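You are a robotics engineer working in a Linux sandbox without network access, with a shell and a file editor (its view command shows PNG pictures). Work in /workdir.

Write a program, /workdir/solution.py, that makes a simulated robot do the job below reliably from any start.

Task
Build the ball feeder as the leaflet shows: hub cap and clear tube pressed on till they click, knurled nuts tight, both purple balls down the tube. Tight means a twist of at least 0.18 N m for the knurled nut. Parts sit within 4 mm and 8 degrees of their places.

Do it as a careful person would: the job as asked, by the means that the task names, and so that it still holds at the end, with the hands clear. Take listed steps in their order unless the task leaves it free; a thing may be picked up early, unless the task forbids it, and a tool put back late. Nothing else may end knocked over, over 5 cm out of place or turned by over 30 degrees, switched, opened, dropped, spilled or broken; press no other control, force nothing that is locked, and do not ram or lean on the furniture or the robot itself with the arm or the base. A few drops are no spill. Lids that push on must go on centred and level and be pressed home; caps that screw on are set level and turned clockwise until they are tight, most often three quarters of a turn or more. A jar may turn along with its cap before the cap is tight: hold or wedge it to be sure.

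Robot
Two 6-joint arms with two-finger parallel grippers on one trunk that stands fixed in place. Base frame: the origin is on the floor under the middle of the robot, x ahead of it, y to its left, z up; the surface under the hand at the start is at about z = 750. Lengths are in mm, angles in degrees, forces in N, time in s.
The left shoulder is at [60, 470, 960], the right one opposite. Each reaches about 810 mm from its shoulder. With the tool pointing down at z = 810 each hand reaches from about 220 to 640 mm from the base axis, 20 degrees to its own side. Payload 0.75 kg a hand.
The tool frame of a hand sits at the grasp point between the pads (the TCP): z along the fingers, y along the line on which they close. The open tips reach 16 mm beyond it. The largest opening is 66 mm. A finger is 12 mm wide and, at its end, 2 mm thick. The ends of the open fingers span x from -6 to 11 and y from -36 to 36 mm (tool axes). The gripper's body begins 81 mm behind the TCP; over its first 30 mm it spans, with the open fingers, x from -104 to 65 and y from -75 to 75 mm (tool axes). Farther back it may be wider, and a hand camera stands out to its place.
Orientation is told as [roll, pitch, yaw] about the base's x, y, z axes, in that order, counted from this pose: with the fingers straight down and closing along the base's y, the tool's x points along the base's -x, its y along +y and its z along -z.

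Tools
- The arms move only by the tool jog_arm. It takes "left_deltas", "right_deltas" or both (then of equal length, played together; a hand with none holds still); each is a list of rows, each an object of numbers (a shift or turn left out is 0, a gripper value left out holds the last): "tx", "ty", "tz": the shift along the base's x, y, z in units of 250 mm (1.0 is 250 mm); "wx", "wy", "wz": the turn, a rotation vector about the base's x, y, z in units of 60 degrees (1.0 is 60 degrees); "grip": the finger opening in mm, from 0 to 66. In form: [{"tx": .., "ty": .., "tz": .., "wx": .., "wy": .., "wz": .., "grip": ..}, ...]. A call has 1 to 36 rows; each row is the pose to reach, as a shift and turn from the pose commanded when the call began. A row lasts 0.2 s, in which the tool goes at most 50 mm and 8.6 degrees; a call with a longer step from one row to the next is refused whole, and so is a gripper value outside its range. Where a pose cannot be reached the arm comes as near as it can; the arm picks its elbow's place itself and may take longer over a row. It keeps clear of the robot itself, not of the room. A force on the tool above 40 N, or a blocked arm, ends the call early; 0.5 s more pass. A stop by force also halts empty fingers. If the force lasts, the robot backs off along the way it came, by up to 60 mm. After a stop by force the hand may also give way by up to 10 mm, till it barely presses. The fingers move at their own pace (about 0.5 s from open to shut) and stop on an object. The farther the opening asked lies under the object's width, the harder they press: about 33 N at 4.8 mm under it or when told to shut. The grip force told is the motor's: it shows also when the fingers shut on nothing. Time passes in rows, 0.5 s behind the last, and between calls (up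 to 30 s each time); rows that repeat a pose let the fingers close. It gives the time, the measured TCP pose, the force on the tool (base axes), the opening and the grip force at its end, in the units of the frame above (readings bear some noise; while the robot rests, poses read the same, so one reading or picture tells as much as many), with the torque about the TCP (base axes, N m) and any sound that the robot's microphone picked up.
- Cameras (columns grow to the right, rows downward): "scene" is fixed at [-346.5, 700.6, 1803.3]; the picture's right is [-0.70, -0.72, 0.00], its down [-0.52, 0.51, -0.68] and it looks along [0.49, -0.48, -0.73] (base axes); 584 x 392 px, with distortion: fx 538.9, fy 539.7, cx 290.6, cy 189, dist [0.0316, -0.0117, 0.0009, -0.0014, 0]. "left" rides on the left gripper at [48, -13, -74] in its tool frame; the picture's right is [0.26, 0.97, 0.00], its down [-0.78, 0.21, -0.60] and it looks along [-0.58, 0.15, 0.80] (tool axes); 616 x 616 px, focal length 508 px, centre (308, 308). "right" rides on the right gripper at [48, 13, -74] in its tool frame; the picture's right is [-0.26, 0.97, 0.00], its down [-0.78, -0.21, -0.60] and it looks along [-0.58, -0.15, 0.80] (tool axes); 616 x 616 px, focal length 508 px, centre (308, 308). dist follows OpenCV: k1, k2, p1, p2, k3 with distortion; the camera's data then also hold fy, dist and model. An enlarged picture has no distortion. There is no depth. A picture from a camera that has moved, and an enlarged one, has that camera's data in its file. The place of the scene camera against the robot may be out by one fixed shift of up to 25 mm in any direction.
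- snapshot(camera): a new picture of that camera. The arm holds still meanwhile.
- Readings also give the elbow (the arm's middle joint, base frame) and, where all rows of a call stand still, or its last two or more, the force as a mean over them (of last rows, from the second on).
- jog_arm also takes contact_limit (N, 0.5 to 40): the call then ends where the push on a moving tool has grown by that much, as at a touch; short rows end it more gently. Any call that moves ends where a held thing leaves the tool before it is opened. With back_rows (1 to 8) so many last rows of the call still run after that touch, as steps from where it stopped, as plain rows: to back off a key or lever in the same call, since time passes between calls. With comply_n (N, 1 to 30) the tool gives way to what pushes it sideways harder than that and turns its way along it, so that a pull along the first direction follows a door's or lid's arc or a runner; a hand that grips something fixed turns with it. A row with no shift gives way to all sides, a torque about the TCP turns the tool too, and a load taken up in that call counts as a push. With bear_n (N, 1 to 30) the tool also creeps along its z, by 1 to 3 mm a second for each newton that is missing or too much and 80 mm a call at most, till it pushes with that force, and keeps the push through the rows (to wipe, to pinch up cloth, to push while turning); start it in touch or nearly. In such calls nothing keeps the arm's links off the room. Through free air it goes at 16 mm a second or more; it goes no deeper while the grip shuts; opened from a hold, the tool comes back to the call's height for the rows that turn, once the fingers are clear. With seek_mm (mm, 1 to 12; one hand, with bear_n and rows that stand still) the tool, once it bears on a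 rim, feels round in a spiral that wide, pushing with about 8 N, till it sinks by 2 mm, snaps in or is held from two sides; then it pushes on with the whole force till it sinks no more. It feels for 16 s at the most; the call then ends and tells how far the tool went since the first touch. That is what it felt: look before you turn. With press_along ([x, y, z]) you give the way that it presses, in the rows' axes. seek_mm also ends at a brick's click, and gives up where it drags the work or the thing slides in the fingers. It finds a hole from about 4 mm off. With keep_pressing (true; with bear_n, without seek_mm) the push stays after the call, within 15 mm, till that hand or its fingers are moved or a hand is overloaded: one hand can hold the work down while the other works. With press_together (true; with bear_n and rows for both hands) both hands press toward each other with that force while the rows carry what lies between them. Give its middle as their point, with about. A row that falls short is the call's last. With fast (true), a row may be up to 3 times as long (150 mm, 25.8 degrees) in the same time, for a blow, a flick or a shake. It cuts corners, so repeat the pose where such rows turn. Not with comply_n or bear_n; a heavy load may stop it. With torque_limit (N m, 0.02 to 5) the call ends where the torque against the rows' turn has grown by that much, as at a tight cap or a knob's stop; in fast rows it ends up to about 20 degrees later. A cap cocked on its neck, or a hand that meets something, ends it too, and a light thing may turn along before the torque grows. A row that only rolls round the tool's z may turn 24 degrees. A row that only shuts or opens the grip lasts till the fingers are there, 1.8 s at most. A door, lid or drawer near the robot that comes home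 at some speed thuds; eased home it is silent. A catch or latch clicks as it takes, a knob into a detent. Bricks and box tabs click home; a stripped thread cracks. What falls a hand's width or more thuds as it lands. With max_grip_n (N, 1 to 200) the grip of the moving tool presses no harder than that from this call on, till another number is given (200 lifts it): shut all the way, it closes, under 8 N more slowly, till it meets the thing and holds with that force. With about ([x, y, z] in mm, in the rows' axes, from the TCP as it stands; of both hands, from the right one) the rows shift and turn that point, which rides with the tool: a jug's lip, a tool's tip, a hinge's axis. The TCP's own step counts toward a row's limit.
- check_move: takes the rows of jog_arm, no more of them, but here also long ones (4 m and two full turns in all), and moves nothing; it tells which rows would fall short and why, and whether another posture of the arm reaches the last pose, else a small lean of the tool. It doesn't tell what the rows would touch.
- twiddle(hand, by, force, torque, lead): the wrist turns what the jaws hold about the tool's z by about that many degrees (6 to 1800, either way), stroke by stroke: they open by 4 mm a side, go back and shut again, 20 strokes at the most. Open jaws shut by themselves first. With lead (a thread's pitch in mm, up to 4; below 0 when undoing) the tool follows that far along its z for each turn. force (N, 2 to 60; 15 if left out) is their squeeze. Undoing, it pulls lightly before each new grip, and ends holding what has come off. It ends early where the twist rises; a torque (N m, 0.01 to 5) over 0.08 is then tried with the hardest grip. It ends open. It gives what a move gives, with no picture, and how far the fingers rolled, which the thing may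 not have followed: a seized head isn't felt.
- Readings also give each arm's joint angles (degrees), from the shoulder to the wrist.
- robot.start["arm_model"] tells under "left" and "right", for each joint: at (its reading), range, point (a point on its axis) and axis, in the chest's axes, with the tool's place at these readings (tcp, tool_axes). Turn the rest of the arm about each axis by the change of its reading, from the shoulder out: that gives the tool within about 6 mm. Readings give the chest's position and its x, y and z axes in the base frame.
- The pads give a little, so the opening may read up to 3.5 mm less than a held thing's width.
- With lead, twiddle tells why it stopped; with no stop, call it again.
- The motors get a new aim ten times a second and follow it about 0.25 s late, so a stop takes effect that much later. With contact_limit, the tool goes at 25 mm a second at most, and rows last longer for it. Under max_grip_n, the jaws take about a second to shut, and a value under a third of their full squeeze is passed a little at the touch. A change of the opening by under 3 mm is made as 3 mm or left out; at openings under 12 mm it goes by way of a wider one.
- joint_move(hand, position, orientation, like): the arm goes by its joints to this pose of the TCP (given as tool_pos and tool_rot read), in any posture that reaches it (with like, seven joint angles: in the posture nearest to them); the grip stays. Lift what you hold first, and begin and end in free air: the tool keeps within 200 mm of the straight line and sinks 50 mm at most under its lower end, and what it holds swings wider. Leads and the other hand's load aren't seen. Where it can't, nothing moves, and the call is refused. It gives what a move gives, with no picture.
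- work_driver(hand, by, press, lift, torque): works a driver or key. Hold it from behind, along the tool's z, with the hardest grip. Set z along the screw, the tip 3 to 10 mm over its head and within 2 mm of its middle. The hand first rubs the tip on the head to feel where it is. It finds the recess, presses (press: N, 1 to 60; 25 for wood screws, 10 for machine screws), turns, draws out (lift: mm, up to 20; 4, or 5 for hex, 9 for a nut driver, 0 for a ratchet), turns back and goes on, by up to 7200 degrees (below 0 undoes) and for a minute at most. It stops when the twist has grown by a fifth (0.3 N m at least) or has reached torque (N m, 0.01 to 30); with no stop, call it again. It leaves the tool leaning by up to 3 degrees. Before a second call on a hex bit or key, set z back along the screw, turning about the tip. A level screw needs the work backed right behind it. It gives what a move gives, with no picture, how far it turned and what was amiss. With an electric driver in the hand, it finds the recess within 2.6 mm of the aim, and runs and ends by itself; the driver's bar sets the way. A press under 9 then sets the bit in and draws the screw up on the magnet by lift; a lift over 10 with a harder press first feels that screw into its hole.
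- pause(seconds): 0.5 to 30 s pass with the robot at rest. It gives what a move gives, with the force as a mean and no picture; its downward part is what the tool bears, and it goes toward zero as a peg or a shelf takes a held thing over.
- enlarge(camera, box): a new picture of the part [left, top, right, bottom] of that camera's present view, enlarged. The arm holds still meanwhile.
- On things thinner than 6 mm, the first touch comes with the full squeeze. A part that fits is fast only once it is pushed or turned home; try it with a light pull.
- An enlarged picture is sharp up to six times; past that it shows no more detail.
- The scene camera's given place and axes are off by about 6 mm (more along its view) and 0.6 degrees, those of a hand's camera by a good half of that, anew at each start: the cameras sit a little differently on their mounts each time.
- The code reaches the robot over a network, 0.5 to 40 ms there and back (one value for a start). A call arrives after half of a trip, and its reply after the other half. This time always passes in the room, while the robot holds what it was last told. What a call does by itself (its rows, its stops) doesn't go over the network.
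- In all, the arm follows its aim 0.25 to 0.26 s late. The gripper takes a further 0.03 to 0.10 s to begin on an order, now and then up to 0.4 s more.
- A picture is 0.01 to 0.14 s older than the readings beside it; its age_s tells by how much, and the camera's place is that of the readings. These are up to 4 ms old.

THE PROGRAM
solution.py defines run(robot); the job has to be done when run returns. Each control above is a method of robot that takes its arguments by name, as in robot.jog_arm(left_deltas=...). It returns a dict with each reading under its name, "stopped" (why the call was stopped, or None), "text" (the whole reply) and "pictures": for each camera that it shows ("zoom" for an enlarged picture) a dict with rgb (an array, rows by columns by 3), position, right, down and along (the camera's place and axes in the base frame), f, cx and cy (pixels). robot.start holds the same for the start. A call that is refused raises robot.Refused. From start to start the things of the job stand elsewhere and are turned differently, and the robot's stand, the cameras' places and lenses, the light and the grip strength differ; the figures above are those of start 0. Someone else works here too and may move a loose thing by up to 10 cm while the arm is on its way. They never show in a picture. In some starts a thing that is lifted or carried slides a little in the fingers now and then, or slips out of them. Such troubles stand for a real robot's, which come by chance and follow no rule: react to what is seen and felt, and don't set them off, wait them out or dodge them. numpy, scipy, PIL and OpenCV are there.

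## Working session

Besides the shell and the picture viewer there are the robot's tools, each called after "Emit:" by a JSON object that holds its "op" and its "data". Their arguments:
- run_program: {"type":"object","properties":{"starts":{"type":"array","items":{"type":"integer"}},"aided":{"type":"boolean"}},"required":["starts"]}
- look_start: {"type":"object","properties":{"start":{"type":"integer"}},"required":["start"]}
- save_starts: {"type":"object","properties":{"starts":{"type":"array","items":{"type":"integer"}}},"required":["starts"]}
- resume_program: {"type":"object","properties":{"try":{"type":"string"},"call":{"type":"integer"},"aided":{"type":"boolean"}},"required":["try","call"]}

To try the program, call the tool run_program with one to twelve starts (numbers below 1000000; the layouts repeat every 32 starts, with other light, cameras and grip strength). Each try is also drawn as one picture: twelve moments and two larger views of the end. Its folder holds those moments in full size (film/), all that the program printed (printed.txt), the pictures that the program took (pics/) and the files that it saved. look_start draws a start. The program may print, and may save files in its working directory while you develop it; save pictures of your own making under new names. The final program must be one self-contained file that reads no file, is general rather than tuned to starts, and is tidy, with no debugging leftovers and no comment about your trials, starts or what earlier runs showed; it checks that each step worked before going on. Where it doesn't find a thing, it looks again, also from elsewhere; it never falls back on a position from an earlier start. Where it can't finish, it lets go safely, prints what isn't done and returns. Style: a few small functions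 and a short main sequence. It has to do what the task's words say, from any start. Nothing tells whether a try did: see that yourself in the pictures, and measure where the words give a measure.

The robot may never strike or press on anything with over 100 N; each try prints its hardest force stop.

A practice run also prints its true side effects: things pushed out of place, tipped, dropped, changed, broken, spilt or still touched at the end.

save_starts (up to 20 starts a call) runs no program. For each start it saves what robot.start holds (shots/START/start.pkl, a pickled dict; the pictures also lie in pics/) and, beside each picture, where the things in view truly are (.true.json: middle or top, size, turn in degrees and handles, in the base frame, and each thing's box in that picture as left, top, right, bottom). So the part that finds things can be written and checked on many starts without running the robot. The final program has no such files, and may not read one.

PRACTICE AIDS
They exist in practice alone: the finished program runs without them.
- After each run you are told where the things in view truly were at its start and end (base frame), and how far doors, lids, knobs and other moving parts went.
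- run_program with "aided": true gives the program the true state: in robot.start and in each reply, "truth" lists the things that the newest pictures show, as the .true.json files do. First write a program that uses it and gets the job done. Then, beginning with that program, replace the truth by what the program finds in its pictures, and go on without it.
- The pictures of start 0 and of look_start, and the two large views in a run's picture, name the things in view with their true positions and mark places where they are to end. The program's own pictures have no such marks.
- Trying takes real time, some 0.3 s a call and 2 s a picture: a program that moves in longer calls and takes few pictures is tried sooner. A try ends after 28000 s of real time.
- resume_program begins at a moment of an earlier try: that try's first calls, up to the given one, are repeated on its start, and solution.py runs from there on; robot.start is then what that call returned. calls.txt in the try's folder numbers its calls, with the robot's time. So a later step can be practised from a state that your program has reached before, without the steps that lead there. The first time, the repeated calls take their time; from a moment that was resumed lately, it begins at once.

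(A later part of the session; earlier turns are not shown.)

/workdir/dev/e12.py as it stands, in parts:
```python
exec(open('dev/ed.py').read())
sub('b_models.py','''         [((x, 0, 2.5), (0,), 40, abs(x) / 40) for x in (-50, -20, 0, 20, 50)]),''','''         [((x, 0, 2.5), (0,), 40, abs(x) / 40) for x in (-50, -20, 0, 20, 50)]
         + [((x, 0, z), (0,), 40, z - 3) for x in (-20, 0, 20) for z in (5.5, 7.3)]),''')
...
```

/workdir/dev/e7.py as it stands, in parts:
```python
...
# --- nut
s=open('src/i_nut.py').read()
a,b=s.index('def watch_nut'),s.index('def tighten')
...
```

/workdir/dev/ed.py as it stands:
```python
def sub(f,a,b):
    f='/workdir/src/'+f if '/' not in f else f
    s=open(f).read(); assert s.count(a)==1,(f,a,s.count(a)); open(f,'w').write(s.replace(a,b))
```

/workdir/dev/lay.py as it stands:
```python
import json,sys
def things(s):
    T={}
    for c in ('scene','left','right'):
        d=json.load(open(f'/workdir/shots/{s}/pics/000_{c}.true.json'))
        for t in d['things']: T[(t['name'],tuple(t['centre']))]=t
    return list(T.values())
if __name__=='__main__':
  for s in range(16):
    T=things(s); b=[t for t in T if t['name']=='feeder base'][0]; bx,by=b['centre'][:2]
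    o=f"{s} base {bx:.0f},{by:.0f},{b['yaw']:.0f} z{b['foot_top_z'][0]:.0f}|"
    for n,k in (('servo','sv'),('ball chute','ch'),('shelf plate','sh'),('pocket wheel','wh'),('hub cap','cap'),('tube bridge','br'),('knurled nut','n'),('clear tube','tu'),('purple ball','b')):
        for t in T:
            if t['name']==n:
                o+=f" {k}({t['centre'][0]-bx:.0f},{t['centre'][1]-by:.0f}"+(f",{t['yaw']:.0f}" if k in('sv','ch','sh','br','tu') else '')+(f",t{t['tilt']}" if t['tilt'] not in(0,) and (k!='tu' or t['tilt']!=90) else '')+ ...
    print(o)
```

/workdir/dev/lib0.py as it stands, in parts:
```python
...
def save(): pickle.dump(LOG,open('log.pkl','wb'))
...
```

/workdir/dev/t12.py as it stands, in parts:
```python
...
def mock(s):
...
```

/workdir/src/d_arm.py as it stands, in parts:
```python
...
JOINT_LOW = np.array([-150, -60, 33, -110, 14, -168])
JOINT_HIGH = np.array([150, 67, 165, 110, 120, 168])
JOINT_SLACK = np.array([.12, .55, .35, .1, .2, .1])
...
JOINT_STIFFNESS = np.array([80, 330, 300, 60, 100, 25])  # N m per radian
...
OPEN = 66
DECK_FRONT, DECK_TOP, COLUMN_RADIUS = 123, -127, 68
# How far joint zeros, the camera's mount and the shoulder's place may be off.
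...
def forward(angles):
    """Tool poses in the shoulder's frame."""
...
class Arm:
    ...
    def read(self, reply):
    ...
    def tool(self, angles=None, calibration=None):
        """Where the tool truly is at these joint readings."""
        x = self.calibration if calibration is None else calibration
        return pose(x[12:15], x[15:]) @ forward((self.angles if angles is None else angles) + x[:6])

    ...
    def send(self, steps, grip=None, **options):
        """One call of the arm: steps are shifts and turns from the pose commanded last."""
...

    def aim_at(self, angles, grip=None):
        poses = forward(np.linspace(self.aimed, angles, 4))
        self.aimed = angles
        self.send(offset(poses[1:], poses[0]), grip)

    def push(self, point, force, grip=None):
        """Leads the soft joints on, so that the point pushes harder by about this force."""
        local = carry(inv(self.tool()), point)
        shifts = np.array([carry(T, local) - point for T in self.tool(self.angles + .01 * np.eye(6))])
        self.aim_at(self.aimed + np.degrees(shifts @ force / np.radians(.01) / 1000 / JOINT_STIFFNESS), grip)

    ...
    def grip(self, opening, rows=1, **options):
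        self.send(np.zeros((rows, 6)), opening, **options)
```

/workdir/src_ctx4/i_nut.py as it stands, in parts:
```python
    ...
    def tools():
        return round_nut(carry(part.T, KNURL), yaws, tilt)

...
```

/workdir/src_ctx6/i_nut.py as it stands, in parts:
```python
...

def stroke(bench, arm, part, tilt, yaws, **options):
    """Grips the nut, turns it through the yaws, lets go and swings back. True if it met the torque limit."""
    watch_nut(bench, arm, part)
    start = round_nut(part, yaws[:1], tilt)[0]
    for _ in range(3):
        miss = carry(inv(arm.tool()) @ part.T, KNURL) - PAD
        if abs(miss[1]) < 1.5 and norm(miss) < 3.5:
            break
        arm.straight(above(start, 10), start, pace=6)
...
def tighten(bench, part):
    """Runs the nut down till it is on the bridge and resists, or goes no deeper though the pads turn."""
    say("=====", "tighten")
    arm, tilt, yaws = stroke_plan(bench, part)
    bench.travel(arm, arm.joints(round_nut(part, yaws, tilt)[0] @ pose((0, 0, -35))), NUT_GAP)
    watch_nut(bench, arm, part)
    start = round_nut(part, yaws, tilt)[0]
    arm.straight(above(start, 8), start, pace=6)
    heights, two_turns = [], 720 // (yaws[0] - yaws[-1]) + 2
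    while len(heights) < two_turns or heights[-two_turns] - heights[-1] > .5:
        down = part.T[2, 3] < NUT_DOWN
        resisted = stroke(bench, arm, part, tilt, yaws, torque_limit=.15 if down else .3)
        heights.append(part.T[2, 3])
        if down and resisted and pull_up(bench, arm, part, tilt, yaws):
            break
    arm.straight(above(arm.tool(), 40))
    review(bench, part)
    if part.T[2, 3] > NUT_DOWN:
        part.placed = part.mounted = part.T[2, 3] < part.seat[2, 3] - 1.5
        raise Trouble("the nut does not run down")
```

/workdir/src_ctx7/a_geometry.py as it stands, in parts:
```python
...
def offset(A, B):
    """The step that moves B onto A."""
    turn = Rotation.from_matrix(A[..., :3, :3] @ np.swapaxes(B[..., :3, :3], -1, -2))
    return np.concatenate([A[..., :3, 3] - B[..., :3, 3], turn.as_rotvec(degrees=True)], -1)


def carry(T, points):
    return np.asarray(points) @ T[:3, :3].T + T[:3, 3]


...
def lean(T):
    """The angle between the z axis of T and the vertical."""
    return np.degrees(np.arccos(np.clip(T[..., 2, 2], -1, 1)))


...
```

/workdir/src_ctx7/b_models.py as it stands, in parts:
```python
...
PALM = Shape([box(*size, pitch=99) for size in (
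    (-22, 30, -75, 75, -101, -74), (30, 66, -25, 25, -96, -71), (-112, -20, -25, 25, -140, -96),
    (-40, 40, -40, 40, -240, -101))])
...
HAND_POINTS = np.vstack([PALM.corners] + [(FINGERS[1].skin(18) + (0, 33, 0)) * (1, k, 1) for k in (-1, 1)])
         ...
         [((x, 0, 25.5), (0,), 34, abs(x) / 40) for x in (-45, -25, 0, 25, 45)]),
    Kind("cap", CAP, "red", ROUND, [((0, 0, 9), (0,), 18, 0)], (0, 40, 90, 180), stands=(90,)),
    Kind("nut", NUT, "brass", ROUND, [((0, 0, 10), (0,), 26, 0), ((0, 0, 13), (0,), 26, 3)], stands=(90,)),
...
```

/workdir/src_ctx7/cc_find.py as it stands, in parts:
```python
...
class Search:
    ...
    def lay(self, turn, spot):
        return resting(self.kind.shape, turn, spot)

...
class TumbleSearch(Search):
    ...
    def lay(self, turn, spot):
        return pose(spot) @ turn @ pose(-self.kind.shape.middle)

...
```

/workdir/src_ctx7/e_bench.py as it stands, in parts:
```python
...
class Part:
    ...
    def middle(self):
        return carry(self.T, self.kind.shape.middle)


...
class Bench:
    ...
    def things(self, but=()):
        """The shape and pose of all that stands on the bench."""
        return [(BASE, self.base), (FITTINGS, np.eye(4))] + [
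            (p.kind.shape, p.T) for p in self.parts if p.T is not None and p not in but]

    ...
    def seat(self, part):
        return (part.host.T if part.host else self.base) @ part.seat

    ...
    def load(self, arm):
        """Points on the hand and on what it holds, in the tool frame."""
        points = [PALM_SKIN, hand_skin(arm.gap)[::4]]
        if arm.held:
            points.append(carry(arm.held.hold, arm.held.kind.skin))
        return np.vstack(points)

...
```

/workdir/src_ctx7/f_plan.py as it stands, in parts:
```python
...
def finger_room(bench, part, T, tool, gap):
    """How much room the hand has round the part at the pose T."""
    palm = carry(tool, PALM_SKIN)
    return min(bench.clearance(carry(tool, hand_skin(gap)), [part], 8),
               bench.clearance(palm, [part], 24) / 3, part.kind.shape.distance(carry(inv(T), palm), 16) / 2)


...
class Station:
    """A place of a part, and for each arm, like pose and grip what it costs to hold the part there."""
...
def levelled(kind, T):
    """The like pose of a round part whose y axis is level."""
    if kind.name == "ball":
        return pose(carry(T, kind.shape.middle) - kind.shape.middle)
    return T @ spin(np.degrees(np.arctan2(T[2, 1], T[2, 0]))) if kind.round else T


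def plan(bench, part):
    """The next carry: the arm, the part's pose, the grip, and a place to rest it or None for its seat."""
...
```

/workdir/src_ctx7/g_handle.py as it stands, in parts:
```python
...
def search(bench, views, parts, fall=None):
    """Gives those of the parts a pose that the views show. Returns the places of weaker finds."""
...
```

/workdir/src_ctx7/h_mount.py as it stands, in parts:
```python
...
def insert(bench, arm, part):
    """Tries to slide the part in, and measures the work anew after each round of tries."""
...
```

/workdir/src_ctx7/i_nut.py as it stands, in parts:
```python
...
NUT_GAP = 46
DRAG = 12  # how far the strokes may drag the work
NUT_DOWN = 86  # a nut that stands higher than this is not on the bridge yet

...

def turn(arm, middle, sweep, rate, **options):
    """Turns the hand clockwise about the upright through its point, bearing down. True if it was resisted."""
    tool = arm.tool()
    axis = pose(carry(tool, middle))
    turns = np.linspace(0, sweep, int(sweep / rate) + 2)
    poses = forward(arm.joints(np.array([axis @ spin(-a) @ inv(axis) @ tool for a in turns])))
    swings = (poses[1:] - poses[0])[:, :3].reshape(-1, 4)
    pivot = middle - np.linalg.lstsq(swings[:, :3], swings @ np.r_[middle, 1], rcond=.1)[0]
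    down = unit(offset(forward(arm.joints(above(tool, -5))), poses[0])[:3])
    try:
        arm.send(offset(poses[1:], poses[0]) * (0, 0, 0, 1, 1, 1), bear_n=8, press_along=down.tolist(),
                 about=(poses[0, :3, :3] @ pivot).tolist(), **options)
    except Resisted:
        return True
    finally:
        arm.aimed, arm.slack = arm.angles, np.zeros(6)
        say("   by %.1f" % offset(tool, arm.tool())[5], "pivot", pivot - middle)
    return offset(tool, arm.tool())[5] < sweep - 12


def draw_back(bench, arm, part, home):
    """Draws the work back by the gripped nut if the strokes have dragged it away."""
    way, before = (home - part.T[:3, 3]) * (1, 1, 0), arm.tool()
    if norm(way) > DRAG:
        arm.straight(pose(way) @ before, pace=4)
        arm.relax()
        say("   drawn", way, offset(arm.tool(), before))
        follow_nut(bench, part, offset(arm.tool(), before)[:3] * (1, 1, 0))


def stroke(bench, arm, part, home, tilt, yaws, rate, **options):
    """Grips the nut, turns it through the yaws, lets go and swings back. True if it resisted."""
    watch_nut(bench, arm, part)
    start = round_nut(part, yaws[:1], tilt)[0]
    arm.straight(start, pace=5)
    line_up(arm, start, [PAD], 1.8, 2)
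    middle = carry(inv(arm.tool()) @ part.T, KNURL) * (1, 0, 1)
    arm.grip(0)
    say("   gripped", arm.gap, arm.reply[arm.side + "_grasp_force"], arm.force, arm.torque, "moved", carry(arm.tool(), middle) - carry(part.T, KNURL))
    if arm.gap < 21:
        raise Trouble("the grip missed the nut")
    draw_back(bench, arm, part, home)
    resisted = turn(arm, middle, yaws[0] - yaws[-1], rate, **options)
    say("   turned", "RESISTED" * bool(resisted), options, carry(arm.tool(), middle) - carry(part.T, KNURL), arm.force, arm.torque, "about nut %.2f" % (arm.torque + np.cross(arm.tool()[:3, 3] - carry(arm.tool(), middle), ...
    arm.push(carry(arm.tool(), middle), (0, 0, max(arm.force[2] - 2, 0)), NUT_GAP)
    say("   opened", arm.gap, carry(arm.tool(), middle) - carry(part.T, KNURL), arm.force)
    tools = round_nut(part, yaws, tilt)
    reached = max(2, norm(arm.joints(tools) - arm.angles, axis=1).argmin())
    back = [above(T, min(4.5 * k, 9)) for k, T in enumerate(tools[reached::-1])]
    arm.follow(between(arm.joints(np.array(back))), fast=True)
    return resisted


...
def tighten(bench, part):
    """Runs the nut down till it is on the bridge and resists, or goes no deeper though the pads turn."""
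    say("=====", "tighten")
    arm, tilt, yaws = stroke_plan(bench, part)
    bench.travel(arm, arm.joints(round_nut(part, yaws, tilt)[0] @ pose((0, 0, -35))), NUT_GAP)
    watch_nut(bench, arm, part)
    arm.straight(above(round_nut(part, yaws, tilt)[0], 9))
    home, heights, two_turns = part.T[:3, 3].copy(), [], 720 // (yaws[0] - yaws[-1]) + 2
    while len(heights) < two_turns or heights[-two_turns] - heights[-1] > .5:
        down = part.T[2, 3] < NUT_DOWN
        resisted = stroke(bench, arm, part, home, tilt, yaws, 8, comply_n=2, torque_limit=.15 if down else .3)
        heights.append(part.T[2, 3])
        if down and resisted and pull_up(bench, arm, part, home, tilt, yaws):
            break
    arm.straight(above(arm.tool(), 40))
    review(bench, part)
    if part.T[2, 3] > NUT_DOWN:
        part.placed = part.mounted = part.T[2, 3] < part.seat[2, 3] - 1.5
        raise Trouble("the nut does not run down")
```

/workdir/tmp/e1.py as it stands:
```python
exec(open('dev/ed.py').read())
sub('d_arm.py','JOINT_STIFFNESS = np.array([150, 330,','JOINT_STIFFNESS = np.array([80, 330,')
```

Emit:
{"op": "resume_program", "data": {"try": "021_start6", "call": 207, "aided": true}}

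```text
start 6: the program ran to its end; ended at 791 s after 262 calls; force stops 0; side effects: none; picture: runs/022_start6/film.png
truly, at the start (base frame, mm): servo middle [432.0, 282.0, 795.0], turned 169.0 degrees; ball chute middle [423.0, 45.0, 771.0], turned -20.0 degrees; shelf plate middle [575.0, -260.0, 767.0], turned -90.0 degrees; pocket wheel middle [539.0, 183.0, 772.0], turned -161.0 degrees; tube bridge middle [502.0, -260.0, 774.0], turned -90.0 degrees; purple ball middle [399.0, 114.0, 766.0], turned -98.0 degrees; purple ball middle [551.0, 312.0, 759.0], turned -14.0 degrees; knurled nut middle [503.0, 68.0, 764.0], turned -10.0 degrees; knurled nut middle [366.0, -68.0, 764.0], turned 175.0 degrees; hub cap middle [357.0, 1.0, 760.0], turned 100.0 degrees; clear tube middle [451.0, 111.0, 770.0], turned 35.0 degrees; green work board middle [490.0, -40.0, 757.0], turned -90.0 degrees; feeder base middle [540.0, -40.0, 807.0], turned -90.0 degrees; ball feeder leaflet middle [722.0, -70.0, 883.0], turned -90.0 degrees; craft stick middle [645.0, -450.0, 751.0], turned -78.0 degrees
truly, at the end (base frame, mm): servo middle [434.0, 281.0, 795.0], turned 169.0 degrees; ball chute middle [425.0, 44.0, 771.0], turned -21.0 degrees; shelf plate middle [528.0, -98.0, 810.0], turned -67.0 degrees; pocket wheel middle [541.0, 181.0, 772.0], turned -161.0 degrees; tube bridge middle [528.0, -98.0, 830.0], turned -67.0 degrees; purple ball middle [401.0, 113.0, 766.0], turned -98.0 degrees; purple ball middle [551.0, 312.0, 759.0], turned -14.0 degrees; knurled nut middle [504.0, -42.0, 848.0], turned 43.0 degrees; knurled nut middle [368.0, -69.0, 764.0], turned 175.0 degrees; hub cap middle [357.0, 1.0, 760.0], turned 102.0 degrees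; feeder base middle [498.0, -111.0, 807.0], turned -67.0 degrees; green work board middle [492.0, -41.0, 757.0], turned -90.0 degrees; ball feeder leaflet middle [722.0, -70.0, 883.0], turned -90.0 degrees; craft stick middle [645.0, -450.0, 751.0], turned -78.0 degrees; green ball middle [689.0, -537.0, 769.0], turned 90.0 degrees; yellow ball middle [682.0, -556.0, 769.0], turned -90.0 degrees
truly, parts that move: carrying handle turns from 0 (shut) to 90 (open) degrees: 0 at the start, 0 to 0 on the way, 0 at the end; space key slides from 0 (shut) to 2 (open) mm: -0 at the start, -0 to -0 on the way, -0 at the end; ctrl key slides from 0 (shut) to 2 (open) mm: -0 at the start, -0 to -0 on the way, -0 at the end; fn key slides from 0 (shut) to 2 (open) mm: -0 at the start, -0 to -0 on the way, -0 at the end; alt key slides from 0 (shut) to 2 (open) mm: -0 at the start, -0 to -0 on the way, -0 at the end; left shift key slides from 0 (shut) to 2 (open) mm: -0 at the start, -0 to -0 on the way, -0 at the end; Z key slides from 0 (shut) to 2 (open) mm: -0 at the start, -0 to -0 on the way, -0 at the end; left arrow key slides from 0 (shut) to 2 (open) mm: -0 at the start, -0 to -0 on the way, -0 at the end
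```

```bash
cd /workdir; python3 - <<'E'
import re,numpy as np
L=open('runs/022_start6/log.txt').read().split('\n')
last=None; o=''
for l in L:
    if 'BLOCK' in l: o+='\n'+l[12:]+'\n  '
    m=re.search(r' nut 0\.\d+ \[(.*?)\]',l)
    if m:
        p=np.array(m.group(1).split(),float)
        if last is not None: o+='(%.1f,%.1f) '%tuple((p-last)[:2])
        last=p
    m=re.search(r'(turned|opened).*?\[(.*?)\] \[(.*?)\]',l)
    if m: o+=m.group(1)[0]+'z%.0f '%float(m.group(2).split()[2])+('f%.0f '%float(m.group(3).split()[2]) if m.group(1)=='turned' else '')+'R '*('RESIS' in l)
print(o)
E
grep -E "draw" runs/022_start6/log.txt | cut -c1-200
```

```text
BLOCK {'still': 5}
  (-0.2,-0.2) tz-3 f8 oz-4 (0.5,0.5) tz-1 f7 oz-6 (-0.3,0.0) tz-2 f8 oz-13 (-0.2,-0.1) tz-2 f9 oz-11 (0.5,0.0) tz-2 f6 oz-8 (0.2,-0.1) tz-1 f8 oz-5 
BLOCK {'still': 5, 'bear': 14}
  (0.3,0.1) tz-7 f16 oz-9 (0.2,-0.0) tz-5 f15 oz-5 (-0.2,-0.0) tz-5 f14 oz-5 (-0.1,0.4) tz-4 f14 oz-14 (1.4,0.3) tz-5 f16 oz-4 (0.6,0.1) tz-5 f16 oz-4 
BLOCK {'still': 5, 'bear': 14, 'nocomply': 1}
  (-0.2,0.1) tz-5 f14 oz-16 (0.9,1.0) tz-7 f15 oz-17 (1.7,-0.2) tz-5 f16 oz-5 (0.7,0.1) tz-3 f17 oz-0 (0.3,0.1) tz-4 f17 oz-4 (-0.1,-0.1) tz-6 f15 oz-4 
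BLOCK {'steer': (-5, 0, 0)}
  (0.0,0.0) tz-0 f3 oz-5 (0.5,0.2) tz-0 f4 oz-4 (1.0,0.7) tz0 f3 oz-3 (1.4,1.0) tz-0 f4 oz-3 (-2.4,1.3) tz0 f4 oz-6 (-0.8,1.1) tz-2 f5 oz-8 
BLOCK {'steer': (-3, -6, 0), 'still': 3}
  (0.1,0.6) tz-2 f7 oz-6 (-0.2,0.2) tz-4 f8 oz-6 (1.3,0.1) tz-4 f7 oz-10 (-0.1,0.1) tz-2 f9 oz-6 (-0.2,0.1) tz-3 f7 oz-5 (0.3,-0.2) tz-5 f7 oz-7 
BLOCK {'bear': 3}
  (-0.0,0.2) tz-2 f3 oz-4 (0.0,0.7) tz-0 f1 oz-3 (1.5,0.7) tz0 f2 oz-3 (0.3,0.7) tz-1 f2 oz0 (2.1,1.1) tz0 f1 oz-4 (-0.6,0.3) tz-1 f2 oz-3 
BLOCK {'draw': (-10, -3, 0)}
  (0.0,1.1) tz-0 f8 oz-2 
BLOCK {'draw': (-6, -8, 0)}
  (-25.1,-25.0) tz-1 f7 oz-4 
BLOCK {'draw': (-10, 0, 0)}
  (-29.3,-32.2) tz-0 f5 oz-8 (-24.4,-18.5) 
 435  748.3 BLOCK {'draw': (-10, -3, 0)}
 438  751.0    draw left [-10.  -3.   0.] [ 3.2 -4.1  0.3] [ 0.   -0.09 -0.04] tool [0. 0. 0. 0.] [([551.0, -28.0, 807.0], -88.0, 0)]
 439  752.2    draw left [-9.23 -3.66  0.  ] [-0.8  4.   0.4] [-0.01 -0.11  0.  ] tool [-0.15  0.21  0.47  0.07] [([551.0, -28.0, 807.0], -87.0, 0)]
 440  753.3    draw left [-9.11 -3.72  0.  ] [ 5.8  1.4 -0.4] [0.26 0.02 0.08] tool [-0.14  0.2   0.38  0.06] [([551.0, -28.0, 807.0], -87.0, 0)]
 441  754.4    draw left [1.25 7.98 0.  ] [1.5 3.8 0.8] [ 0.26 -0.07  0.07] tool [-0.03  0.04  0.49 -1.17] [([542.0, -41.0, 807.0], -86.0, 0)]
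 442  755.5    drawn [-10.  -3.   0.] [-23.59 -25.43   0.06  -0.19   0.62  -2.85]
 445  760.1 BLOCK {'draw': (-6, -8, 0)}
 449  766.3    draw left [-6. -8.  0.] [-2.5  4.   2.9] [-0.12  0.02 -0.02] tool [0. 0. 0. 0.] [([533.0, -56.0, 807.0], -83.0, 0)]
 450  767.5    draw left [-5.76 -8.05  0.  ] [-3.5 10.  -1. ] [-0.09 -0.06  0.03] tool [-0.05  0.06  0.07  0.48] [([533.0, -56.0, 807.0], -83.0, 0)]
 451  768.6    draw left [-6.1  -7.52  0.  ] [ 1.2  9.5 -1.5] [0.   0.03 0.03] tool [ 0.01 -0.09  0.    0.14] [([533.0, -56.0, 807.0], -83.0, 0)]
 452  769.9    draw left [24.13 23.53  0.  ] [ 1.8  6.5 -2.4] [0.27 0.06 0.09] tool [ 0.1  -0.44  0.46 -3.64] [([512.0, -90.0, 807.0], -75.0, 0)]
 453  771.0    drawn [-6. -8.  0.] [-29.84 -32.01   0.1   -0.61   0.47  -3.56]
 456  775.5 BLOCK {'draw': (-10, 0, 0)}
 459  778.5    draw left [-10.   0.   0.] [ 2.4 -3.  -0.4] [-0.13 -0.08 -0.11] tool [0. 0. 0. 0.] [([512.0, -91.0, 807.0], -75.0, 0)]
 460  779.6    draw left [-9.89 -0.16  0.  ] [ 9.4 -8.1 -0.7] [ 0.12 -0.04  0.07] tool [-0.03  0.02  0.01 -0.31] [([512.0, -91.0, 807.0], -75.0, 0)]
 461  780.7    draw left [-8.46 -0.97  0.  ] [ 7.8 -1.8 -0.6] [-0.01 -0.11  0.05] tool [-0.02  0.09  0.2   0.05] [([512.0, -91.0, 807.0], -75.0, 0)]
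 462  781.8    draw left [-7.63 -1.06  0.  ] [6.1 2.7 0.3] [ 0.04 -0.05  0.02] tool [0.14 0.2  0.48 0.04] [([511.0, -90.0, 807.0], -75.0, 0)]
 463  783.0    draw left [10.45 15.02  0.  ] [ 6.5 -0.8 -0.7] [ 0.27 -0.06  0.12] tool [ 0.17 -0.04  0.7  -1.85] [([500.0, -108.0, 807.0], -69.0, 0)]
 464  784.1    drawn [-10.   0.   0.] [-23.94 -18.45   0.2   -0.22   0.44  -2.52]
```

```bash
cd /workdir; cat > tmp/e2.py <<'E'
exec(open('dev/ed.py').read())
s=open('src/i_nut.py').read()
a=s.index('def draw_back'); b=s.index('def stroke(')
s=s[:a]+s[b:]
s=s.replace('DRAG = 12  # how far the strokes may drag the work\n','')
s=s.replace('    draw_back(bench, arm, part, home)\n','')
s=s.replace('part, home, tilt','part, tilt')
s=s.replace('home, heights, two_turns = part.T[:3, 3].copy(), [], 720','heights, two_turns = [], 720')
s=s.replace('''    arm.push(carry(arm.tool(), middle), (0, 0, max(arm.force[2] - 2, 0)), NUT_GAP)
''','''    arm.push(carry(arm.tool(), middle), (0, 0, max(arm.force[2], 0)))
    arm.grip(NUT_GAP)
''')
s=s.replace('''def turn(arm, middle, sweep, rate, **options):
    """Turns the hand clockwise about the upright through its point, bearing down. True if it was resisted."""
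''','''def turn(arm, middle, sweep, rate, **options):
    """Turns the hand clockwise about the upright through its point. True if it was resisted.

    It bears down on the work, and before a quick turn waits for that push, so that the base stays put.
    """
''')
s=s.replace('''    turns = np.linspace(0, sweep, int(sweep / rate) + 2)
''','''    turns = np.r_[np.zeros(5 * (rate > 4)), np.linspace(0, sweep, int(sweep / rate) + 2)]
''')
open('src/i_nut.py','w').write(s)
sub('d_arm.py','''    def aim_at(self, angles, grip=None):
        poses = forward(np.linspace(self.aimed, angles, 4))
        self.aimed = angles
        self.send(offset(poses[1:], poses[0]), grip)

    def push(self, point, force, grip=None):''','''    def aim_at(self, angles):
        poses = forward(np.linspace(self.aimed, angles, 4))
        self.aimed = angles
        self.send(offset(poses[1:], poses[0]))

    def push(self, point, force):''')
sub('d_arm.py','/ JOINT_STIFFNESS), grip)','/ JOINT_STIFFNESS))')
E
python3 tmp/e2.py; python3 - <<'E'
import pickle,re,collections
P=pickle.load(open('/workdir/runs/021_start0/probe.pkl','rb'))
c=collections.Counter(re.sub(r'-?\d+(\.\d+)?','#',t)[:330] for _,_,t in P)
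for k,v in c.most_common(12): print(v,k)
E
```

```text
550 every row is in reach
31 left hand would fall short: row # (row #: the arm would meet the robot's body; short by # mm and # degrees; no clear posture reaches the last pose from here)
30 right hand would fall short: row # (row #: the arm would meet the robot's body; short by # mm and # degrees; no clear posture reaches the last pose from here)
20 right hand would fall short: row # (row #: the arm would meet the robot's body; short by # mm and # degrees; no clear posture reaches the last pose from here; it does with the tool turned by [#, #, #] degrees about the base axes)
18 left hand would fall short: row # (row #: the arm would meet the robot's body; short by # mm and # degrees; no clear posture reaches the last pose from here; it does with the tool turned by [#, #, #] degrees about the base axes)
16 left hand would fall short: row #, #, #, # (row #: joint # at its end (# is at the shoulder); short by # mm and # degrees; another posture of the arm reaches the last pose)
14 right hand would fall short: row #, #, #, # (row #: joint # at its end (# is at the shoulder); short by # mm and # degrees; another posture of the arm reaches the last pose)
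3 left hand would fall short: row #, #, #, # (row #: joint # at its end (# is at the shoulder); short by # mm and # degrees; no clear posture reaches the last pose from here; it does with the tool turned by [#, #, #] degrees about the base axes)
3 left hand would fall short: row # (row #: joint # at its end (# is at the shoulder); short by # mm and # degrees; another posture of the arm reaches the last pose)
3 left hand would fall short: row #, # (row #: joint # at its end (# is at the shoulder); short by # mm and # degrees; another posture of the arm reaches the last pose)
2 left hand would fall short: row #, #, #, # (row #: the arm would meet the robot's body; short by # mm and # degrees; no clear posture reaches the last pose from here)
2 right hand would fall short: row # (row #: joint # at its end (# is at the shoulder); short by # mm and # degrees; another posture of the arm reaches the last pose)
```

```bash
cd /workdir && cat > dev/t26.py <<'E'
exec(open('/workdir/dev/off.py').read())
P=pickle.load(open('/workdir/runs/021_start0/probe.pkl','rb'))
rows=[]
for side,q,t in P:
    if 'joint' in t and 'body' not in t: continue
    hit='body' in t
    if hit and not re.search(r'row 6 \(',t): continue
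    T=forward(q); x,y,z=carry(T,HAND_POINTS).T
    deck=np.maximum(x-DECK_FRONT,z-DECK_TOP); col=np.hypot(x,y)-COLUMN_RADIUS
    k=np.minimum(deck,col).argmin()
    rows.append((hit,deck.min(),col.min(),x[k],y[k]*(1 if side=='left' else -1),z[k],k,*q, *(map(float,re.search(r'short by (\d+)',t).groups()) if hit else (0,))))
R=np.array(rows); room=R[:,1:3].min(1)
for a in range(-12,45,4):
    m=(room>=a)&(room<a+4); print(a,m.sum(),int(R[m,0].sum()))
print(R[(R[:,0]>0)&(room>2)].round().astype(int))
E
OMP_NUM_THREADS=1 python3 dev/t26.py
```

```text
-12 52 37
-8 47 23
-4 51 12
0 42 8
4 39 4
8 53 4
12 49 7
16 43 1
20 45 1
24 45 1
28 46 1
32 43 0
36 46 0
40 41 0
44 7 0
[[   1   28    4   71   -7   10    4  -39  -13  156   39   66   34    5]
 [   1   10    3   66   26   -3    2  -22  -26  157   -7   48  -95   13]
 [   1    8    3   56  -44 -113   91  -29   -3  149  -12   70  -11   50]
 [   1   47   17   77   35   79   19  -13  -14  145   15   78 -158    4]
 [   1   18   10   59  -51  -13    7  -46  -20  152  -13   59  -37    9]
 [   1   14    9   71   31  -18    1   28  -18  153  -19   60  139    9]
 [   1   32   26   21   92  -88   91   98   -3  143  -16   78  -16   11]
 [   1   27    2   66  -24   -6    5   45  -29  155    6   61   34   23]
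 [   1   12   17  100   73 -115   45   -6   -2  146   -8   72   -8   26]
 [   1   47   13   22   78   30   13  -75  -14  146    6   79    9   15]
 [   1   30   13   71   39   -5    3   17  -14  150   26   69 -146    6]
 [   1   30   39   59   98  -97   45  -42    2  140    0   81    0   11]
 [   1   22   43   82   85 -105   45   29   -2  142   18   73   19    5]
 [   1    9   14   81  -61 -118   81   44  -15  152  -12   62  -23   27]
 [   1   15   15   72  -41 -105   55   15    1  145   14   75   11   37]
 [   1   13   23   49  145 -114   45  -35   -2  146  -18   71  -17   24]
 [   1   28   15   83   -1  -31  102   13  -10  148  -21   71  -25   18]
 [   1    4   10   91  -78 -123   45  -81   -8  154   32   59   33    9]
 [   1   16    4   71  -12  -16    1    2  -25  155  -12   54  118    4]
 [   1   12   14   98   63 -115   45  -41  -18  152   13   57   36   14]
 [   1   42    3   70  -11    8    3  -15  -20  151   22   72 -145   13]
 [   1   37    5   57  -46   -2    1  -14  -13  152  -33   73  148    5]
 [   1   18    5   59  -43  -42   66  -57   -4  151   25   71   21   34]
 [   1    6   16   17 -105 -121   81   85  -15  153  -12   59  -25   12]
 [   1   12   15  122  -28 -115   75   52  -11  163  -56   39  -48    4]]
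```

```bash
cd /workdir && cat >> dev/t26.py <<'E'
print('elbow x room')
for e in range(120,165,5):
    m=(R[:,9]>=e)&(R[:,9]<e+5)
    print(e,[ '%d/%d'%(R[m&(room>=a)&(room<a+10),0].sum(),(m&(room>=a)&(room<a+10)).sum()) for a in range(-10,45,10)])
# radial room of other shapes
best=[]
Q=R[:,7:13]; T=forward(Q); X=T[:,:3,:3]@HAND_POINTS.T+T[:,:3,3:]; x,y,z=np.moveaxis(X,1,0)
for col in (68,80,90,100,110):
  for front in (123,130,140):
    for top in (-127,-115,-105,-95):
        rm=np.minimum(np.maximum(x-front,z-top),np.hypot(x,y)-col).min(1)
        best.append((int(((rm>4)&(R[:,0]>0)).sum()),int(((rm<=4)&(R[:,0]==0)).sum()),col,front,top))
for b in sorted(best,key=lambda b:b[0]*6+b[1])[:12]: print(b)
E
OMP_NUM_THREADS=1 python3 dev/t26.py | sed -n '/elbow x/,$p'; cat dev/t12.py | head -40
```

```text
elbow x room
120 ['1/1', '0/1', '0/1', '0/5', '0/2', '0/1']
125 ['1/1', '0/6', '0/2', '0/9', '0/7', '0/2']
130 ['4/10', '0/3', '0/8', '0/6', '0/16', '0/7']
135 ['0/5', '0/8', '0/12', '0/14', '1/19', '0/5']
140 ['3/9', '0/22', '1/20', '2/14', '0/37', '0/18']
145 ['9/29', '1/18', '5/26', '0/30', '0/18', '0/9']
150 ['14/36', '8/24', '2/22', '0/24', '0/10', '0/5']
155 ['18/28', '6/20', '0/16', '0/6', '0/0', '0/0']
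160 ['5/8', '0/6', '1/5', '0/0', '0/0', '0/0']
(7, 152, 80, 123, -127)
(3, 190, 90, 123, -127)
(4, 194, 80, 123, -115)
(7, 180, 80, 130, -127)
(11, 157, 68, 123, -115)
(19, 112, 68, 123, -127)
(7, 192, 68, 123, -105)
(3, 217, 90, 130, -127)
(2, 227, 100, 123, -127)
(3, 228, 80, 123, -105)
(4, 223, 80, 130, -115)
(3, 229, 90, 123, -115)
# offline planner test with the true layouts
exec(open('/workdir/dev/off.py').read())
import lay
NAMES={'servo':'servo','chute':'ball chute','shelf':'shelf plate','wheel':'pocket wheel','cap':'hub cap','bridge':'tube bridge','nut':'knurled nut','tube':'clear tube','ball':'purple ball'}
class R: pass
def mock(s):
    r=R(); r.start=pickle.load(open('/workdir/shots/%d/start.pkl'%s,'rb')); bench=Bench(r); TT=lay.things(s); b=[t for t in TT if t['name']=='feeder base'][0]['centre']; o=np.array([b[0],b[1],757])
    for arm in bench.arms: arm.calibration[12:15]=arm.shoulder-o
    for p in bench.parts:
        c=[t for t in TT if t['name']==NAMES[p.name]]
        if not c: p.T=resting(p.kind.shape,np.eye(4),(-150,0)); continue
        t=c[0]; TT.remove(t); tilt=t['tilt']
        turn=spin(t['yaw']+(90 if p.name in('tube',) else 0))@pose(turn=(tilt if tilt>10 else 0,0,0))
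        p.T=resting(p.kind.shape,turn,np.array(t['centre'])-o)
        if p.name=='shelf': p.T=above(p.T,8)
    return bench
if __name__=='__main__':
  for s in map(int,sys.argv[1:]):
    bench=mock(s); print('start',s)
    for p in bench.parts:
        t0=time.time()
        try: plan(bench,p)
        except Trouble as e: print('  !!',e)
        if time.time()-t0>1: print('   %.1fs'%(time.time()-t0))
        p.T=bench.seat(p); p.mounted=True
        if p.name=='ball': p.T=None
```

```bash
cd /workdir && export OMP_NUM_THREADS=1; python3 dev/t12.py $(seq 0 15) > tmp/p_old.txt 2>&1; cat > tmp/e3.py <<'E'
exec(open('dev/ed.py').read())
sub('d_arm.py','123, -127, 68','123, -127, 80')
sub('d_arm.py','JOINT_HIGH = np.array([150, 67, 165,','JOINT_HIGH = np.array([150, 67, 158,')
E
python3 tmp/e3.py; python3 dev/t12.py $(seq 0 15) > tmp/p_new.txt 2>&1; diff <(grep -v '^   [0-9.]*s$' tmp/p_old.txt) <(grep -v '^   [0-9.]*s$' tmp/p_new.txt) | cut -c1-220; grep -c plan tmp/p_new.txt; grep '!!' tmp/p_new.txt; grep -l "out of reach" runs/0{18,19,20,21}*/log.txt; awk '/^start/{s=$2} /^plan/{ if ($4>8) print s, $0}' tmp/p_new.txt | cut -c1-200
```

```text
92c92
< plan nut cost 1.1 [('right', 0, 'tilts', [10, 10], array([32., 62., 90.]))]
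---
> plan nut cost 1.4 [('right', 0, 'tilts', [15, 15], array([32., 62., 90.]))]
174
  !! no way to carry the ball
  !! no way to carry the cap
runs/019_start14/log.txt
runs/019_start6/log.txt
runs/020_start7/log.txt
10 plan ball cost 9.9 [('left', 0, 'tilts', [0, 0], array([-150.,  150.,   -0.])), ('right', 0, 'tilts', [25, 25], array([ 32.,   0., 136.]))]
10 plan ball cost 9.9 [('left', 0, 'tilts', [0, 0], array([-150.,  150.,   -0.])), ('right', 0, 'tilts', [25, 25], array([ 32.,   0., 136.]))]
12 plan servo cost 9.3 [('left', 7, 'tilts', [35, 55], array([-70., 160.,   0.])), ('left', 0, 'tilts', [10, 10], array([ 0., 10., 18.]))]
```

```bash
cd /workdir && export OMP_NUM_THREADS=1; awk '/^start/{s=$2} /!!/{print s, $0}' tmp/p_new.txt; cat > tmp/t.py <<'E'
import sys; sys.argv=['x']
exec(open('/workdir/dev/t12.py').read())
import subprocess
for s in map(int,subprocess.getoutput("awk '/^start/{s=$2} /!!/{print s}' /workdir/tmp/p_new.txt").split()):
    b=mock(s); print(s,[(p.name,p.middle.round().tolist(),round(lean(p.T))) for p in b.parts])
E
python3 tmp/t.py
```

```text
1   !! no way to carry the ball
14   !! no way to carry the cap
1 [('servo', [-110.0, 31.0, 38.0], 0), ('chute', [-44.0, 232.0, 14.0], 0), ('shelf', [35.0, -220.0, 10.0], 0), ('wheel', [-1.0, 355.0, 8.0], 0), ('cap', [-116.0, 77.0, 7.0], 0), ('bridge', [-38.0, -220.0, 18.0], 0), ('nut', [-170.0, -64.0, 7.0], 0), ('nut', [-132.0, -115.0, 7.0], 0), ('tube', [-166.0, -197.0, 13.0], 90), ('ball', [-118.0, 290.0, 9.0], 0), ('ball', [-1.0, 223.0, 9.0], 0)]
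14 [('servo', [-20.0, 120.0, 38.0], 0), ('chute', [-142.0, 105.0, 14.0], 0), ('shelf', [35.0, -220.0, 10.0], 0), ('wheel', [-25.0, 279.0, 15.0], 0), ('cap', [-163.0, 354.0, 2.0], 93), ('bridge', [-38.0, -220.0, 18.0], 0), ('nut', [-138.0, -142.0, 7.0], 0), ('nut', [-153.0, -203.0, 7.0], 0), ('tube', [26.0, -327.0, 13.0], 89), ('ball', [-117.0, 2.0, 9.0], 0), ('ball', [-149.0, 218.0, 9.0], 0)]
```

```bash
cd /workdir && export OMP_NUM_THREADS=1; cat > tmp/t.py <<'E'
import sys; sys.argv=['x']
exec(open('/workdir/dev/t12.py').read())
for s in range(16):
    TT=lay.things(s); b=[t for t in TT if t['name']=='feeder base'][0]['centre']
    print(s,b[:2],[(t['centre'],t['yaw'],t['tilt']) for t in TT if t['name']=='hub cap'])
rec,V=load(18,14,lambda k,r:k==20)
b=mock(14); p=b.parts[4]
print(p.T)
p.T=V[0].rec['parts'][4][0] if V[0].rec['parts'][4][0] is not None else p.T
print(p.T)
for q in b.parts[:4]: q.T=b.seat(q); q.mounted=True
st=Station(b,p,levelled(p.kind,p.T))
print(np.isfinite(st.costs).sum((1,2)))
for side,like,g in np.argwhere(np.isfinite(st.costs))[:200:4]:
    print(side,like,g,round(st.costs[side,like,g],1),round(finger_room(b,p,p.T,st.tools[like,g],25),1),end=' | ')
try: plan(b,p)
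except Trouble as e: print(e)
E
python3 tmp/t.py
```

```text
0 [390.0, 60.0] [([358.0, -48.0, 764.0], -9.0, 0)]
1 [440.0, -90.0] [([324.0, -13.0, 764.0], -156.0, 0)]
2 [440.0, 60.0] [([318.0, -108.0, 764.0], -128.0, 0)]
3 [490.0, 10.0] [([459.0, 204.0, 764.0], 43.0, 0)]
4 [440.0, 60.0] [([337.0, -189.0, 764.0], 70.0, 0)]
5 [490.0, 10.0] [([321.0, -8.0, 764.0], -38.0, 0)]
6 [540.0, -40.0] [([357.0, 1.0, 760.0], 100.0, 36)]
7 [390.0, -140.0] [([261.0, -456.0, 764.0], 94.0, 0)]
8 [390.0, 60.0] [([229.0, 322.0, 764.0], 148.0, 0)]
9 [390.0, 60.0] [([256.0, 145.0, 764.0], 104.0, 0)]
10 [540.0, -90.0] [([398.0, 268.0, 759.0], -6.0, 90)]
11 [390.0, 10.0] [([384.0, 135.0, 764.0], -14.0, 0)]
12 [390.0, -40.0] [([368.0, 89.0, 764.0], 152.0, 0)]
13 [440.0, -90.0] [([278.0, 26.0, 764.0], 136.0, 0)]
14 [390.0, 10.0] [([227.0, 364.0, 759.0], 170.0, 93)]
15 [390.0, -140.0] [([216.0, -48.0, 764.0], -28.0, 0)]
[[  -0.98    0.01    0.17 -164.21]
 [   0.17    0.05    0.98  347.12]
 [   0.      1.     -0.05    2.62]
 [   0.      0.      0.      1.  ]]
[[  -0.99    0.      0.12 -164.17]
 [   0.12   -0.01    0.99  347.6 ]
 [   0.      1.      0.01    1.57]
 [   0.      0.      0.      1.  ]]
[44  0]
0 2 19 6.4 0.2 | 0 2 23 6.4 -1.0 | 0 3 14 12.4 -3.7 | 0 3 18 11.9 -1.2 | 0 3 22 12.0 -2.3 | 0 3 26 12.6 -3.4 | 0 20 49 6.4 -1.6 | 0 20 53 6.3 -0.4 | 0 21 49 12.1 -3.5 | 0 21 53 11.9 -2.4 | 0 21 57 12.1 -3.1 | no way to carry the cap
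```

```bash
cd /workdir && export OMP_NUM_THREADS=1; cat > tmp/t.py <<'E'
exec(open('/workdir/dev/t26.py').read().split('for a in range(-12')[0])
m=(R[:,1]<4)&(R[:,2]>5)
X=R[m]; X=X[np.argsort(X[:,4])]
print(len(HAND_POINTS),len(PALM.corners))
for r in X: print('%s d%.0f (%.0f,%.0f,%.0f) k%d e%.0f s%d'%('HIT' if r[0] else ' - ',r[1],*r[3:6],r[6],r[9],r[-1]),end=' | ')
E
python3 tmp/t.py; python3 -c "
from PIL import Image
im=Image.open('/workdir/shots/14/pics/000_scene.png') if __import__('os').path.exists('/workdir/shots/14/pics/000_scene.png') else None
print(im and im.size)
im.crop((150,120,450,392)).resize((900,816),Image.LANCZOS).save('/workdir/tmp/a.png')"; ls shots/14 shots/14/pics
```

```text
104 32
 -  d3 (117,-264,-124) k81 e128 s0 |  -  d-7 (65,-262,-134) k17 e140 s0 | HIT d-11 (112,-257,-147) k90 e154 s16 |  -  d3 (126,-246,-127) k45 e112 s0 | HIT d-8 (70,-241,-135) k91 e133 s6 |  -  d-8 (115,-240,-143) k66 e117 s0 | HIT d-6 (95,-240,-133) k45 e134 s11 |  -  d2 (76,-237,-125) k55 e143 s0 | HIT d-10 (113,-234,-141) k54 e125 s13 | HIT d-3 (120,-231,-143) k5 e126 s4 | HIT d-8 (115,-229,-147) k54 e134 s15 |  -  d-7 (107,-227,-134) k15 e147 s0 |  -  d0 (123,-226,-148) k91 e122 s0 |  -  d2 (89,-209,-125) k91 e159 s0 |  -  d-2 (104,-201,-129) k45 e152 s0 |  -  d-5 (76,-201,-132) k45 e141 s0 |  -  d-4 (119,-196,-133) k45 e132 s0 |  -  d-3 (17,-184,-130) k45 e137 s0 |  -  d3 (126,-178,-134) k15 e143 s0 |  -  d-8 (115,-177,-136) k14 e145 s0 | HIT d-8 (115,-175,-146) k75 e134 s5 | HIT d-12 (111,-172,-145) k89 e141 s14 | HIT d-10 (105,-172,-137) k45 e152 s11 | HIT d-10 (91,-171,-137) k55 e162 s12 | HIT d-9 (109,-171,-136) k45 e141 s10 |  -  d1 (124,-164,-129) k95 e142 s0 | HIT d-6 (45,-160,-133) k45 e149 s3 |  -  d0 (123,-158,-130) k59 e141 s0 | HIT d-7 (116,-154,-146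) k91 e144 s15 |  -  d1 (89,-154,-126) k45 e148 s0 | HIT d-11 (93,-152,-138) k81 e157 s17 | HIT d-11 (77,-148,-138) k55 e150 s13 | HIT d-6 (102,-147,-133) k15 e146 s6 |  -  d1 (44,-124,-126) k45 e144 s0 | HIT d-10 (113,-122,-145) k66 e155 s5 |  -  d2 (113,-116,-125) k45 e160 s0 |  -  d1 (119,-116,-126) k55 e148 s0 |  -  d-3 (119,-111,-130) k1 e145 s0 |  -  d-6 (110,-103,-133) k34 e160 s0 |  -  d4 (121,-100,-123) k54 e153 s0 |  -  d-3 (120,-95,-131) k7 e158 s0 |  -  d-1 (119,-91,-128) k67 e145 s0 | HIT d-10 (113,-79,-140) k95 e149 s9 |  -  d-3 (116,-76,-130) k81 e149 s0 |  -  d4 (127,-71,-134) k19 e158 s0 | HIT d1 (113,-68,-126) k45 e155 s3 |  -  d-4 (119,-65,-131) k5 e149 s0 |  -  d-5 (117,-59,-132) k45 e144 s0 |  -  d-7 (116,-52,-135) k53 e138 s0 | HIT d-11 (112,-48,-138) k90 e155 s8 | HIT d-7 (113,-48,-134) k53 e149 s4 |  -  d2 (125,-40,-125) k67 e145 s0 | HIT d-8 (115,-40,-136) k91 e152 s8 | HIT d-5 (109,-34,-132) k81 e149 s11 |  -  d-2 (121,-28,-129) k81 e149 s0 |  -  d-6 (117,-28,-146) k38 e145 s0 | HIT d-8 (115,-21,-136) k53 e158 s18 | HIT d-9 (114,-21,-139) k90 e159 s10 |  -  d2 (125,-16,-128) k89 e154 s0 |  -  d-2 (114,0,-129) k1 e155 s0 | HIT d-6 (116,7,-133) k67 e153 s12 |  -  d-5 (118,10,-147) k102 e157 s0 | HIT d-3 (120,25,-135) k54 e156 s11 | HIT d-11 (108,37,-138) k38 e155 s7 | HIT d-8 (115,39,-139) k53 e156 s15 | HIT d-4 (101,46,-131) k55 e149 s20 |  -  d-2 (121,52,-129) k55 e154 s0 | HIT d-10 (113,52,-143) k90 e156 s12 |  -  d2 (125,54,-128) k15 e150 s0 |  -  d-8 (115,60,-137) k1 e147 s0 |  -  d-2 (121,63,-134) k103 e153 s0 |  -  d1 (120,64,-126) k67 e154 s0 | HIT d-8 (111,72,-135) k91 e155 s6 | HIT d-11 (112,72,-141) k74 e149 s3 |  -  d-0 (123,74,-144) k54 e154 s0 |  -  d2 (125,89,-132) k5 e151 s0 | HIT d-5 (118,92,-144) k90 e152 s3 | HIT d-8 (115,95,-147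) k102 e153 s3 |  -  d-7 (116,97,-142) k66 e146 s0 |  -  d-4 (106,99,-131) k45 e145 s0 |  -  d-1 (122,103,-139) k66 e149 s0 |  -  d2 (125,105,-133) k67 e145 s0 | HIT d-7 (116,105,-134) k98 e157 s3 | HIT d-4 (119,114,-147) k54 e153 s9 |  -  d3 (126,120,-125) k5 e149 s0 |  -  d-1 (113,127,-128) k90 e147 s0 | HIT d-8 (115,128,-137) k90 e144 s11 | HIT d-7 (55,128,-134) k81 e147 s6 | HIT d-3 (120,129,-143) k44 e148 s6 |  -  d-1 (106,131,-128) k19 e154 s0 |  -  d0 (86,136,-127) k55 e146 s0 | HIT d-11 (71,139,-138) k91 e155 s14 |  -  d-3 (120,143,-133) k90 e136 s0 |  -  d-7 (108,144,-134) k90 e159 s0 |  -  d2 (125,148,-126) k102 e128 s0 |  -  d-2 (119,150,-129) k90 e152 s0 |  -  d-1 (37,151,-128) k45 e145 s0 |  -  d-2 (101,156,-129) k91 e133 s0 |  -  d-3 (120,162,-142) k90 e158 s0 |  -  d1 (21,167,-126) k45 e131 s0 |  -  d-0 (123,170,-131) k91 e139 s0 |  -  d-12 (80,171,-139) k45 e136 s0 |  -  d-0 (123,177,-165) k18 e146 s0 |  -  d1 (124,184,-143) k44 e140 s0 |  -  d-10 (20,187,-137) k55 e155 s0 |  -  d-8 (52,200,-135) k45 e147 s0 |  -  d-10 (113,203,-137) k59 e134 s0 |  -  d-2 (76,205,-129) k45 e164 s0 |  -  d-0 (86,222,-127) k55 e134 s0 |  -  d-7 (116,222,-138) k103 e137 s0 |  -  d-5 (105,226,-132) k5 e130 s0 |  -  d4 (127,240,-126) k1 e125 s0 |  -  d-7 (107,244,-134) k89 e159 s0 |  -  d-6 (80,257,-133) k91 e130 s0 |  -  d2 (87,257,-125) k81 e134 s0 | (584, 392)
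shots/14:
pics
start.pkl

shots/14/pics:
000_left.json
000_left.png
000_left.true.json
000_right.json
000_right.png
000_right.true.json
000_scene.json
000_scene.png
000_scene.true.json
```

```bash
cd /workdir && export OMP_NUM_THREADS=1; cat > tmp/e4.py <<'E'
exec(open('dev/ed.py').read())
sub('b_models.py','''ROUND, [((0, 0, 9), (0,), 18, 0)], (0, 40, 90, 180), stands=(90,)),''','''ROUND, [((0, 0, 9), (0,), 18, 0), ((2, 0, 9), (0,), 18, 2)],
         (0, 40, 90, 180), stands=(90,)),''')
E
python3 tmp/e4.py; python3 dev/t12.py 14 | grep -E "cap|!!"; python3 - <<'E'
import sys; sys.path.insert(0,'/workdir/dev')
import lay
for s in range(16):
    TT=lay.things(s); b=[t for t in TT if t['name']=='feeder base'][0]['centre']
    print(s,int(b[0]),int(b[1]),' '.join('%s(%d,%d%s)'%(t['name'].split()[-1][:3],t['centre'][0]-b[0],t['centre'][1]-b[1],',t%d'%t['tilt'] if t['tilt']>3 and 'ball' not in t['name'].split()[-1] else '') for t in TT if any(k in t['name'] for k in('servo','chute','wheel','cap','nut','clear','purple','bridge'))))
E
```

```text
plan cap cost 16.1 [('left', 1, 'tilts', [30, 70], array([ 0.,  0., 87.]))]
0 390 60 ser(-143,183) chu(-144,-59) whe(-4,311) bri(-50,-347) bal(-138,49) bal(-164,259) nut(-132,-141) nut(-19,-213) cap(-32,-108) tub(-69,140,t90)
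1 440 -90 ser(-110,31) chu(-44,232) whe(-1,355,t7) bri(-38,-220) bal(-118,290) bal(-1,223) nut(-170,-64) nut(-132,-115) cap(-116,77) tub(-166,-197,t90)
2 440 60 ser(-16,163) chu(-119,156) whe(-9,317) bri(-81,-339) bal(-96,-58) nut(-120,41) nut(-147,-226) cap(-122,-168) tub(-32,-186,t90)
3 490 10 ser(20,145) chu(-154,-10) whe(0,298) bri(-52,-261) bal(-35,135) bal(-171,168) nut(-168,-144) nut(-159,-250) cap(-31,194) tub(-123,83,t90)
4 440 60 ser(-171,104) chu(-24,136) whe(10,350,t7) bri(-166,-170) bal(-140,44) bal(60,121) nut(-149,-47) nut(-33,-298) cap(-103,-249) tub(-57,-113,t90)
5 490 10 ser(-106,-9) chu(-105,-163) whe(26,303) bri(-38,-220) bal(-158,169) bal(10,158) nut(-163,-252) nut(-56,-338) cap(-169,-18) tub(-138,-309,t90)
6 540 -40 ser(-108,322) chu(-117,85) whe(-1,223) bri(-38,-220) bal(-141,154) bal(11,352) nut(-37,108) nut(-174,-28) cap(-183,41,t36) tub(-89,151,t90)
7 390 -140 ser(-20,115) chu(-43,-170) whe(33,323) bri(-47,-335) bal(-90,-31) bal(-150,303) nut(-174,-299) nut(-47,-120) cap(-129,-316) tub(-123,116,t90)
8 390 60 ser(20,145) chu(-56,152) whe(2,315) bri(-38,-220) bal(32,239) bal(52,181) nut(-166,-219) nut(-107,-129) cap(-161,262) tub(-161,34,t90)
9 390 60 ser(35,178) chu(-43,134) whe(-40,355,t7) bri(-47,-233) bal(-97,90) bal(-96,27) nut(-161,-133) nut(-114,-158) cap(-134,85) tub(-114,194,t90)
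10 540 -90 ser(32,147) chu(-71,181) whe(26,300) bri(-63,-174) bal(-155,295) bal(-56,247) nut(-169,-272) nut(-77,-332) cap(-142,358,t90) tub(-161,-25,t90)
11 390 10 ser(-167,275) chu(-135,155) whe(-5,316) bri(-87,-201) bal(-122,319) bal(44,123) nut(-113,-301) nut(-22,-323) cap(-6,125) tub(-160,-325,t90)
12 390 -40 ser(-31,388,t90) chu(-136,166) whe(0,260) bri(-38,-220) bal(37,351) bal(31,159) nut(-168,-111) nut(-169,-29) cap(-22,129) tub(-93,68,t90)
13 440 -90 ser(33,178) chu(-111,0) whe(17,291) bri(-38,-220) bal(-157,75) bal(-153,303) nut(-104,-73) nut(-101,-130) cap(-162,116) tub(-159,-125,t90)
14 390 10 ser(-20,120) chu(-142,105) whe(-25,279) bri(-38,-220) bal(-117,2) bal(-149,218) nut(-138,-142) nut(-153,-203) cap(-163,354,t93) tub(26,-327,t89)
15 390 -140 ser(3,186) chu(-107,160) whe(25,279) bri(-133,-82) bal(-116,339) nut(-115,33) nut(-14,-117) cap(-174,92) tub(-134,-279,t90)
```

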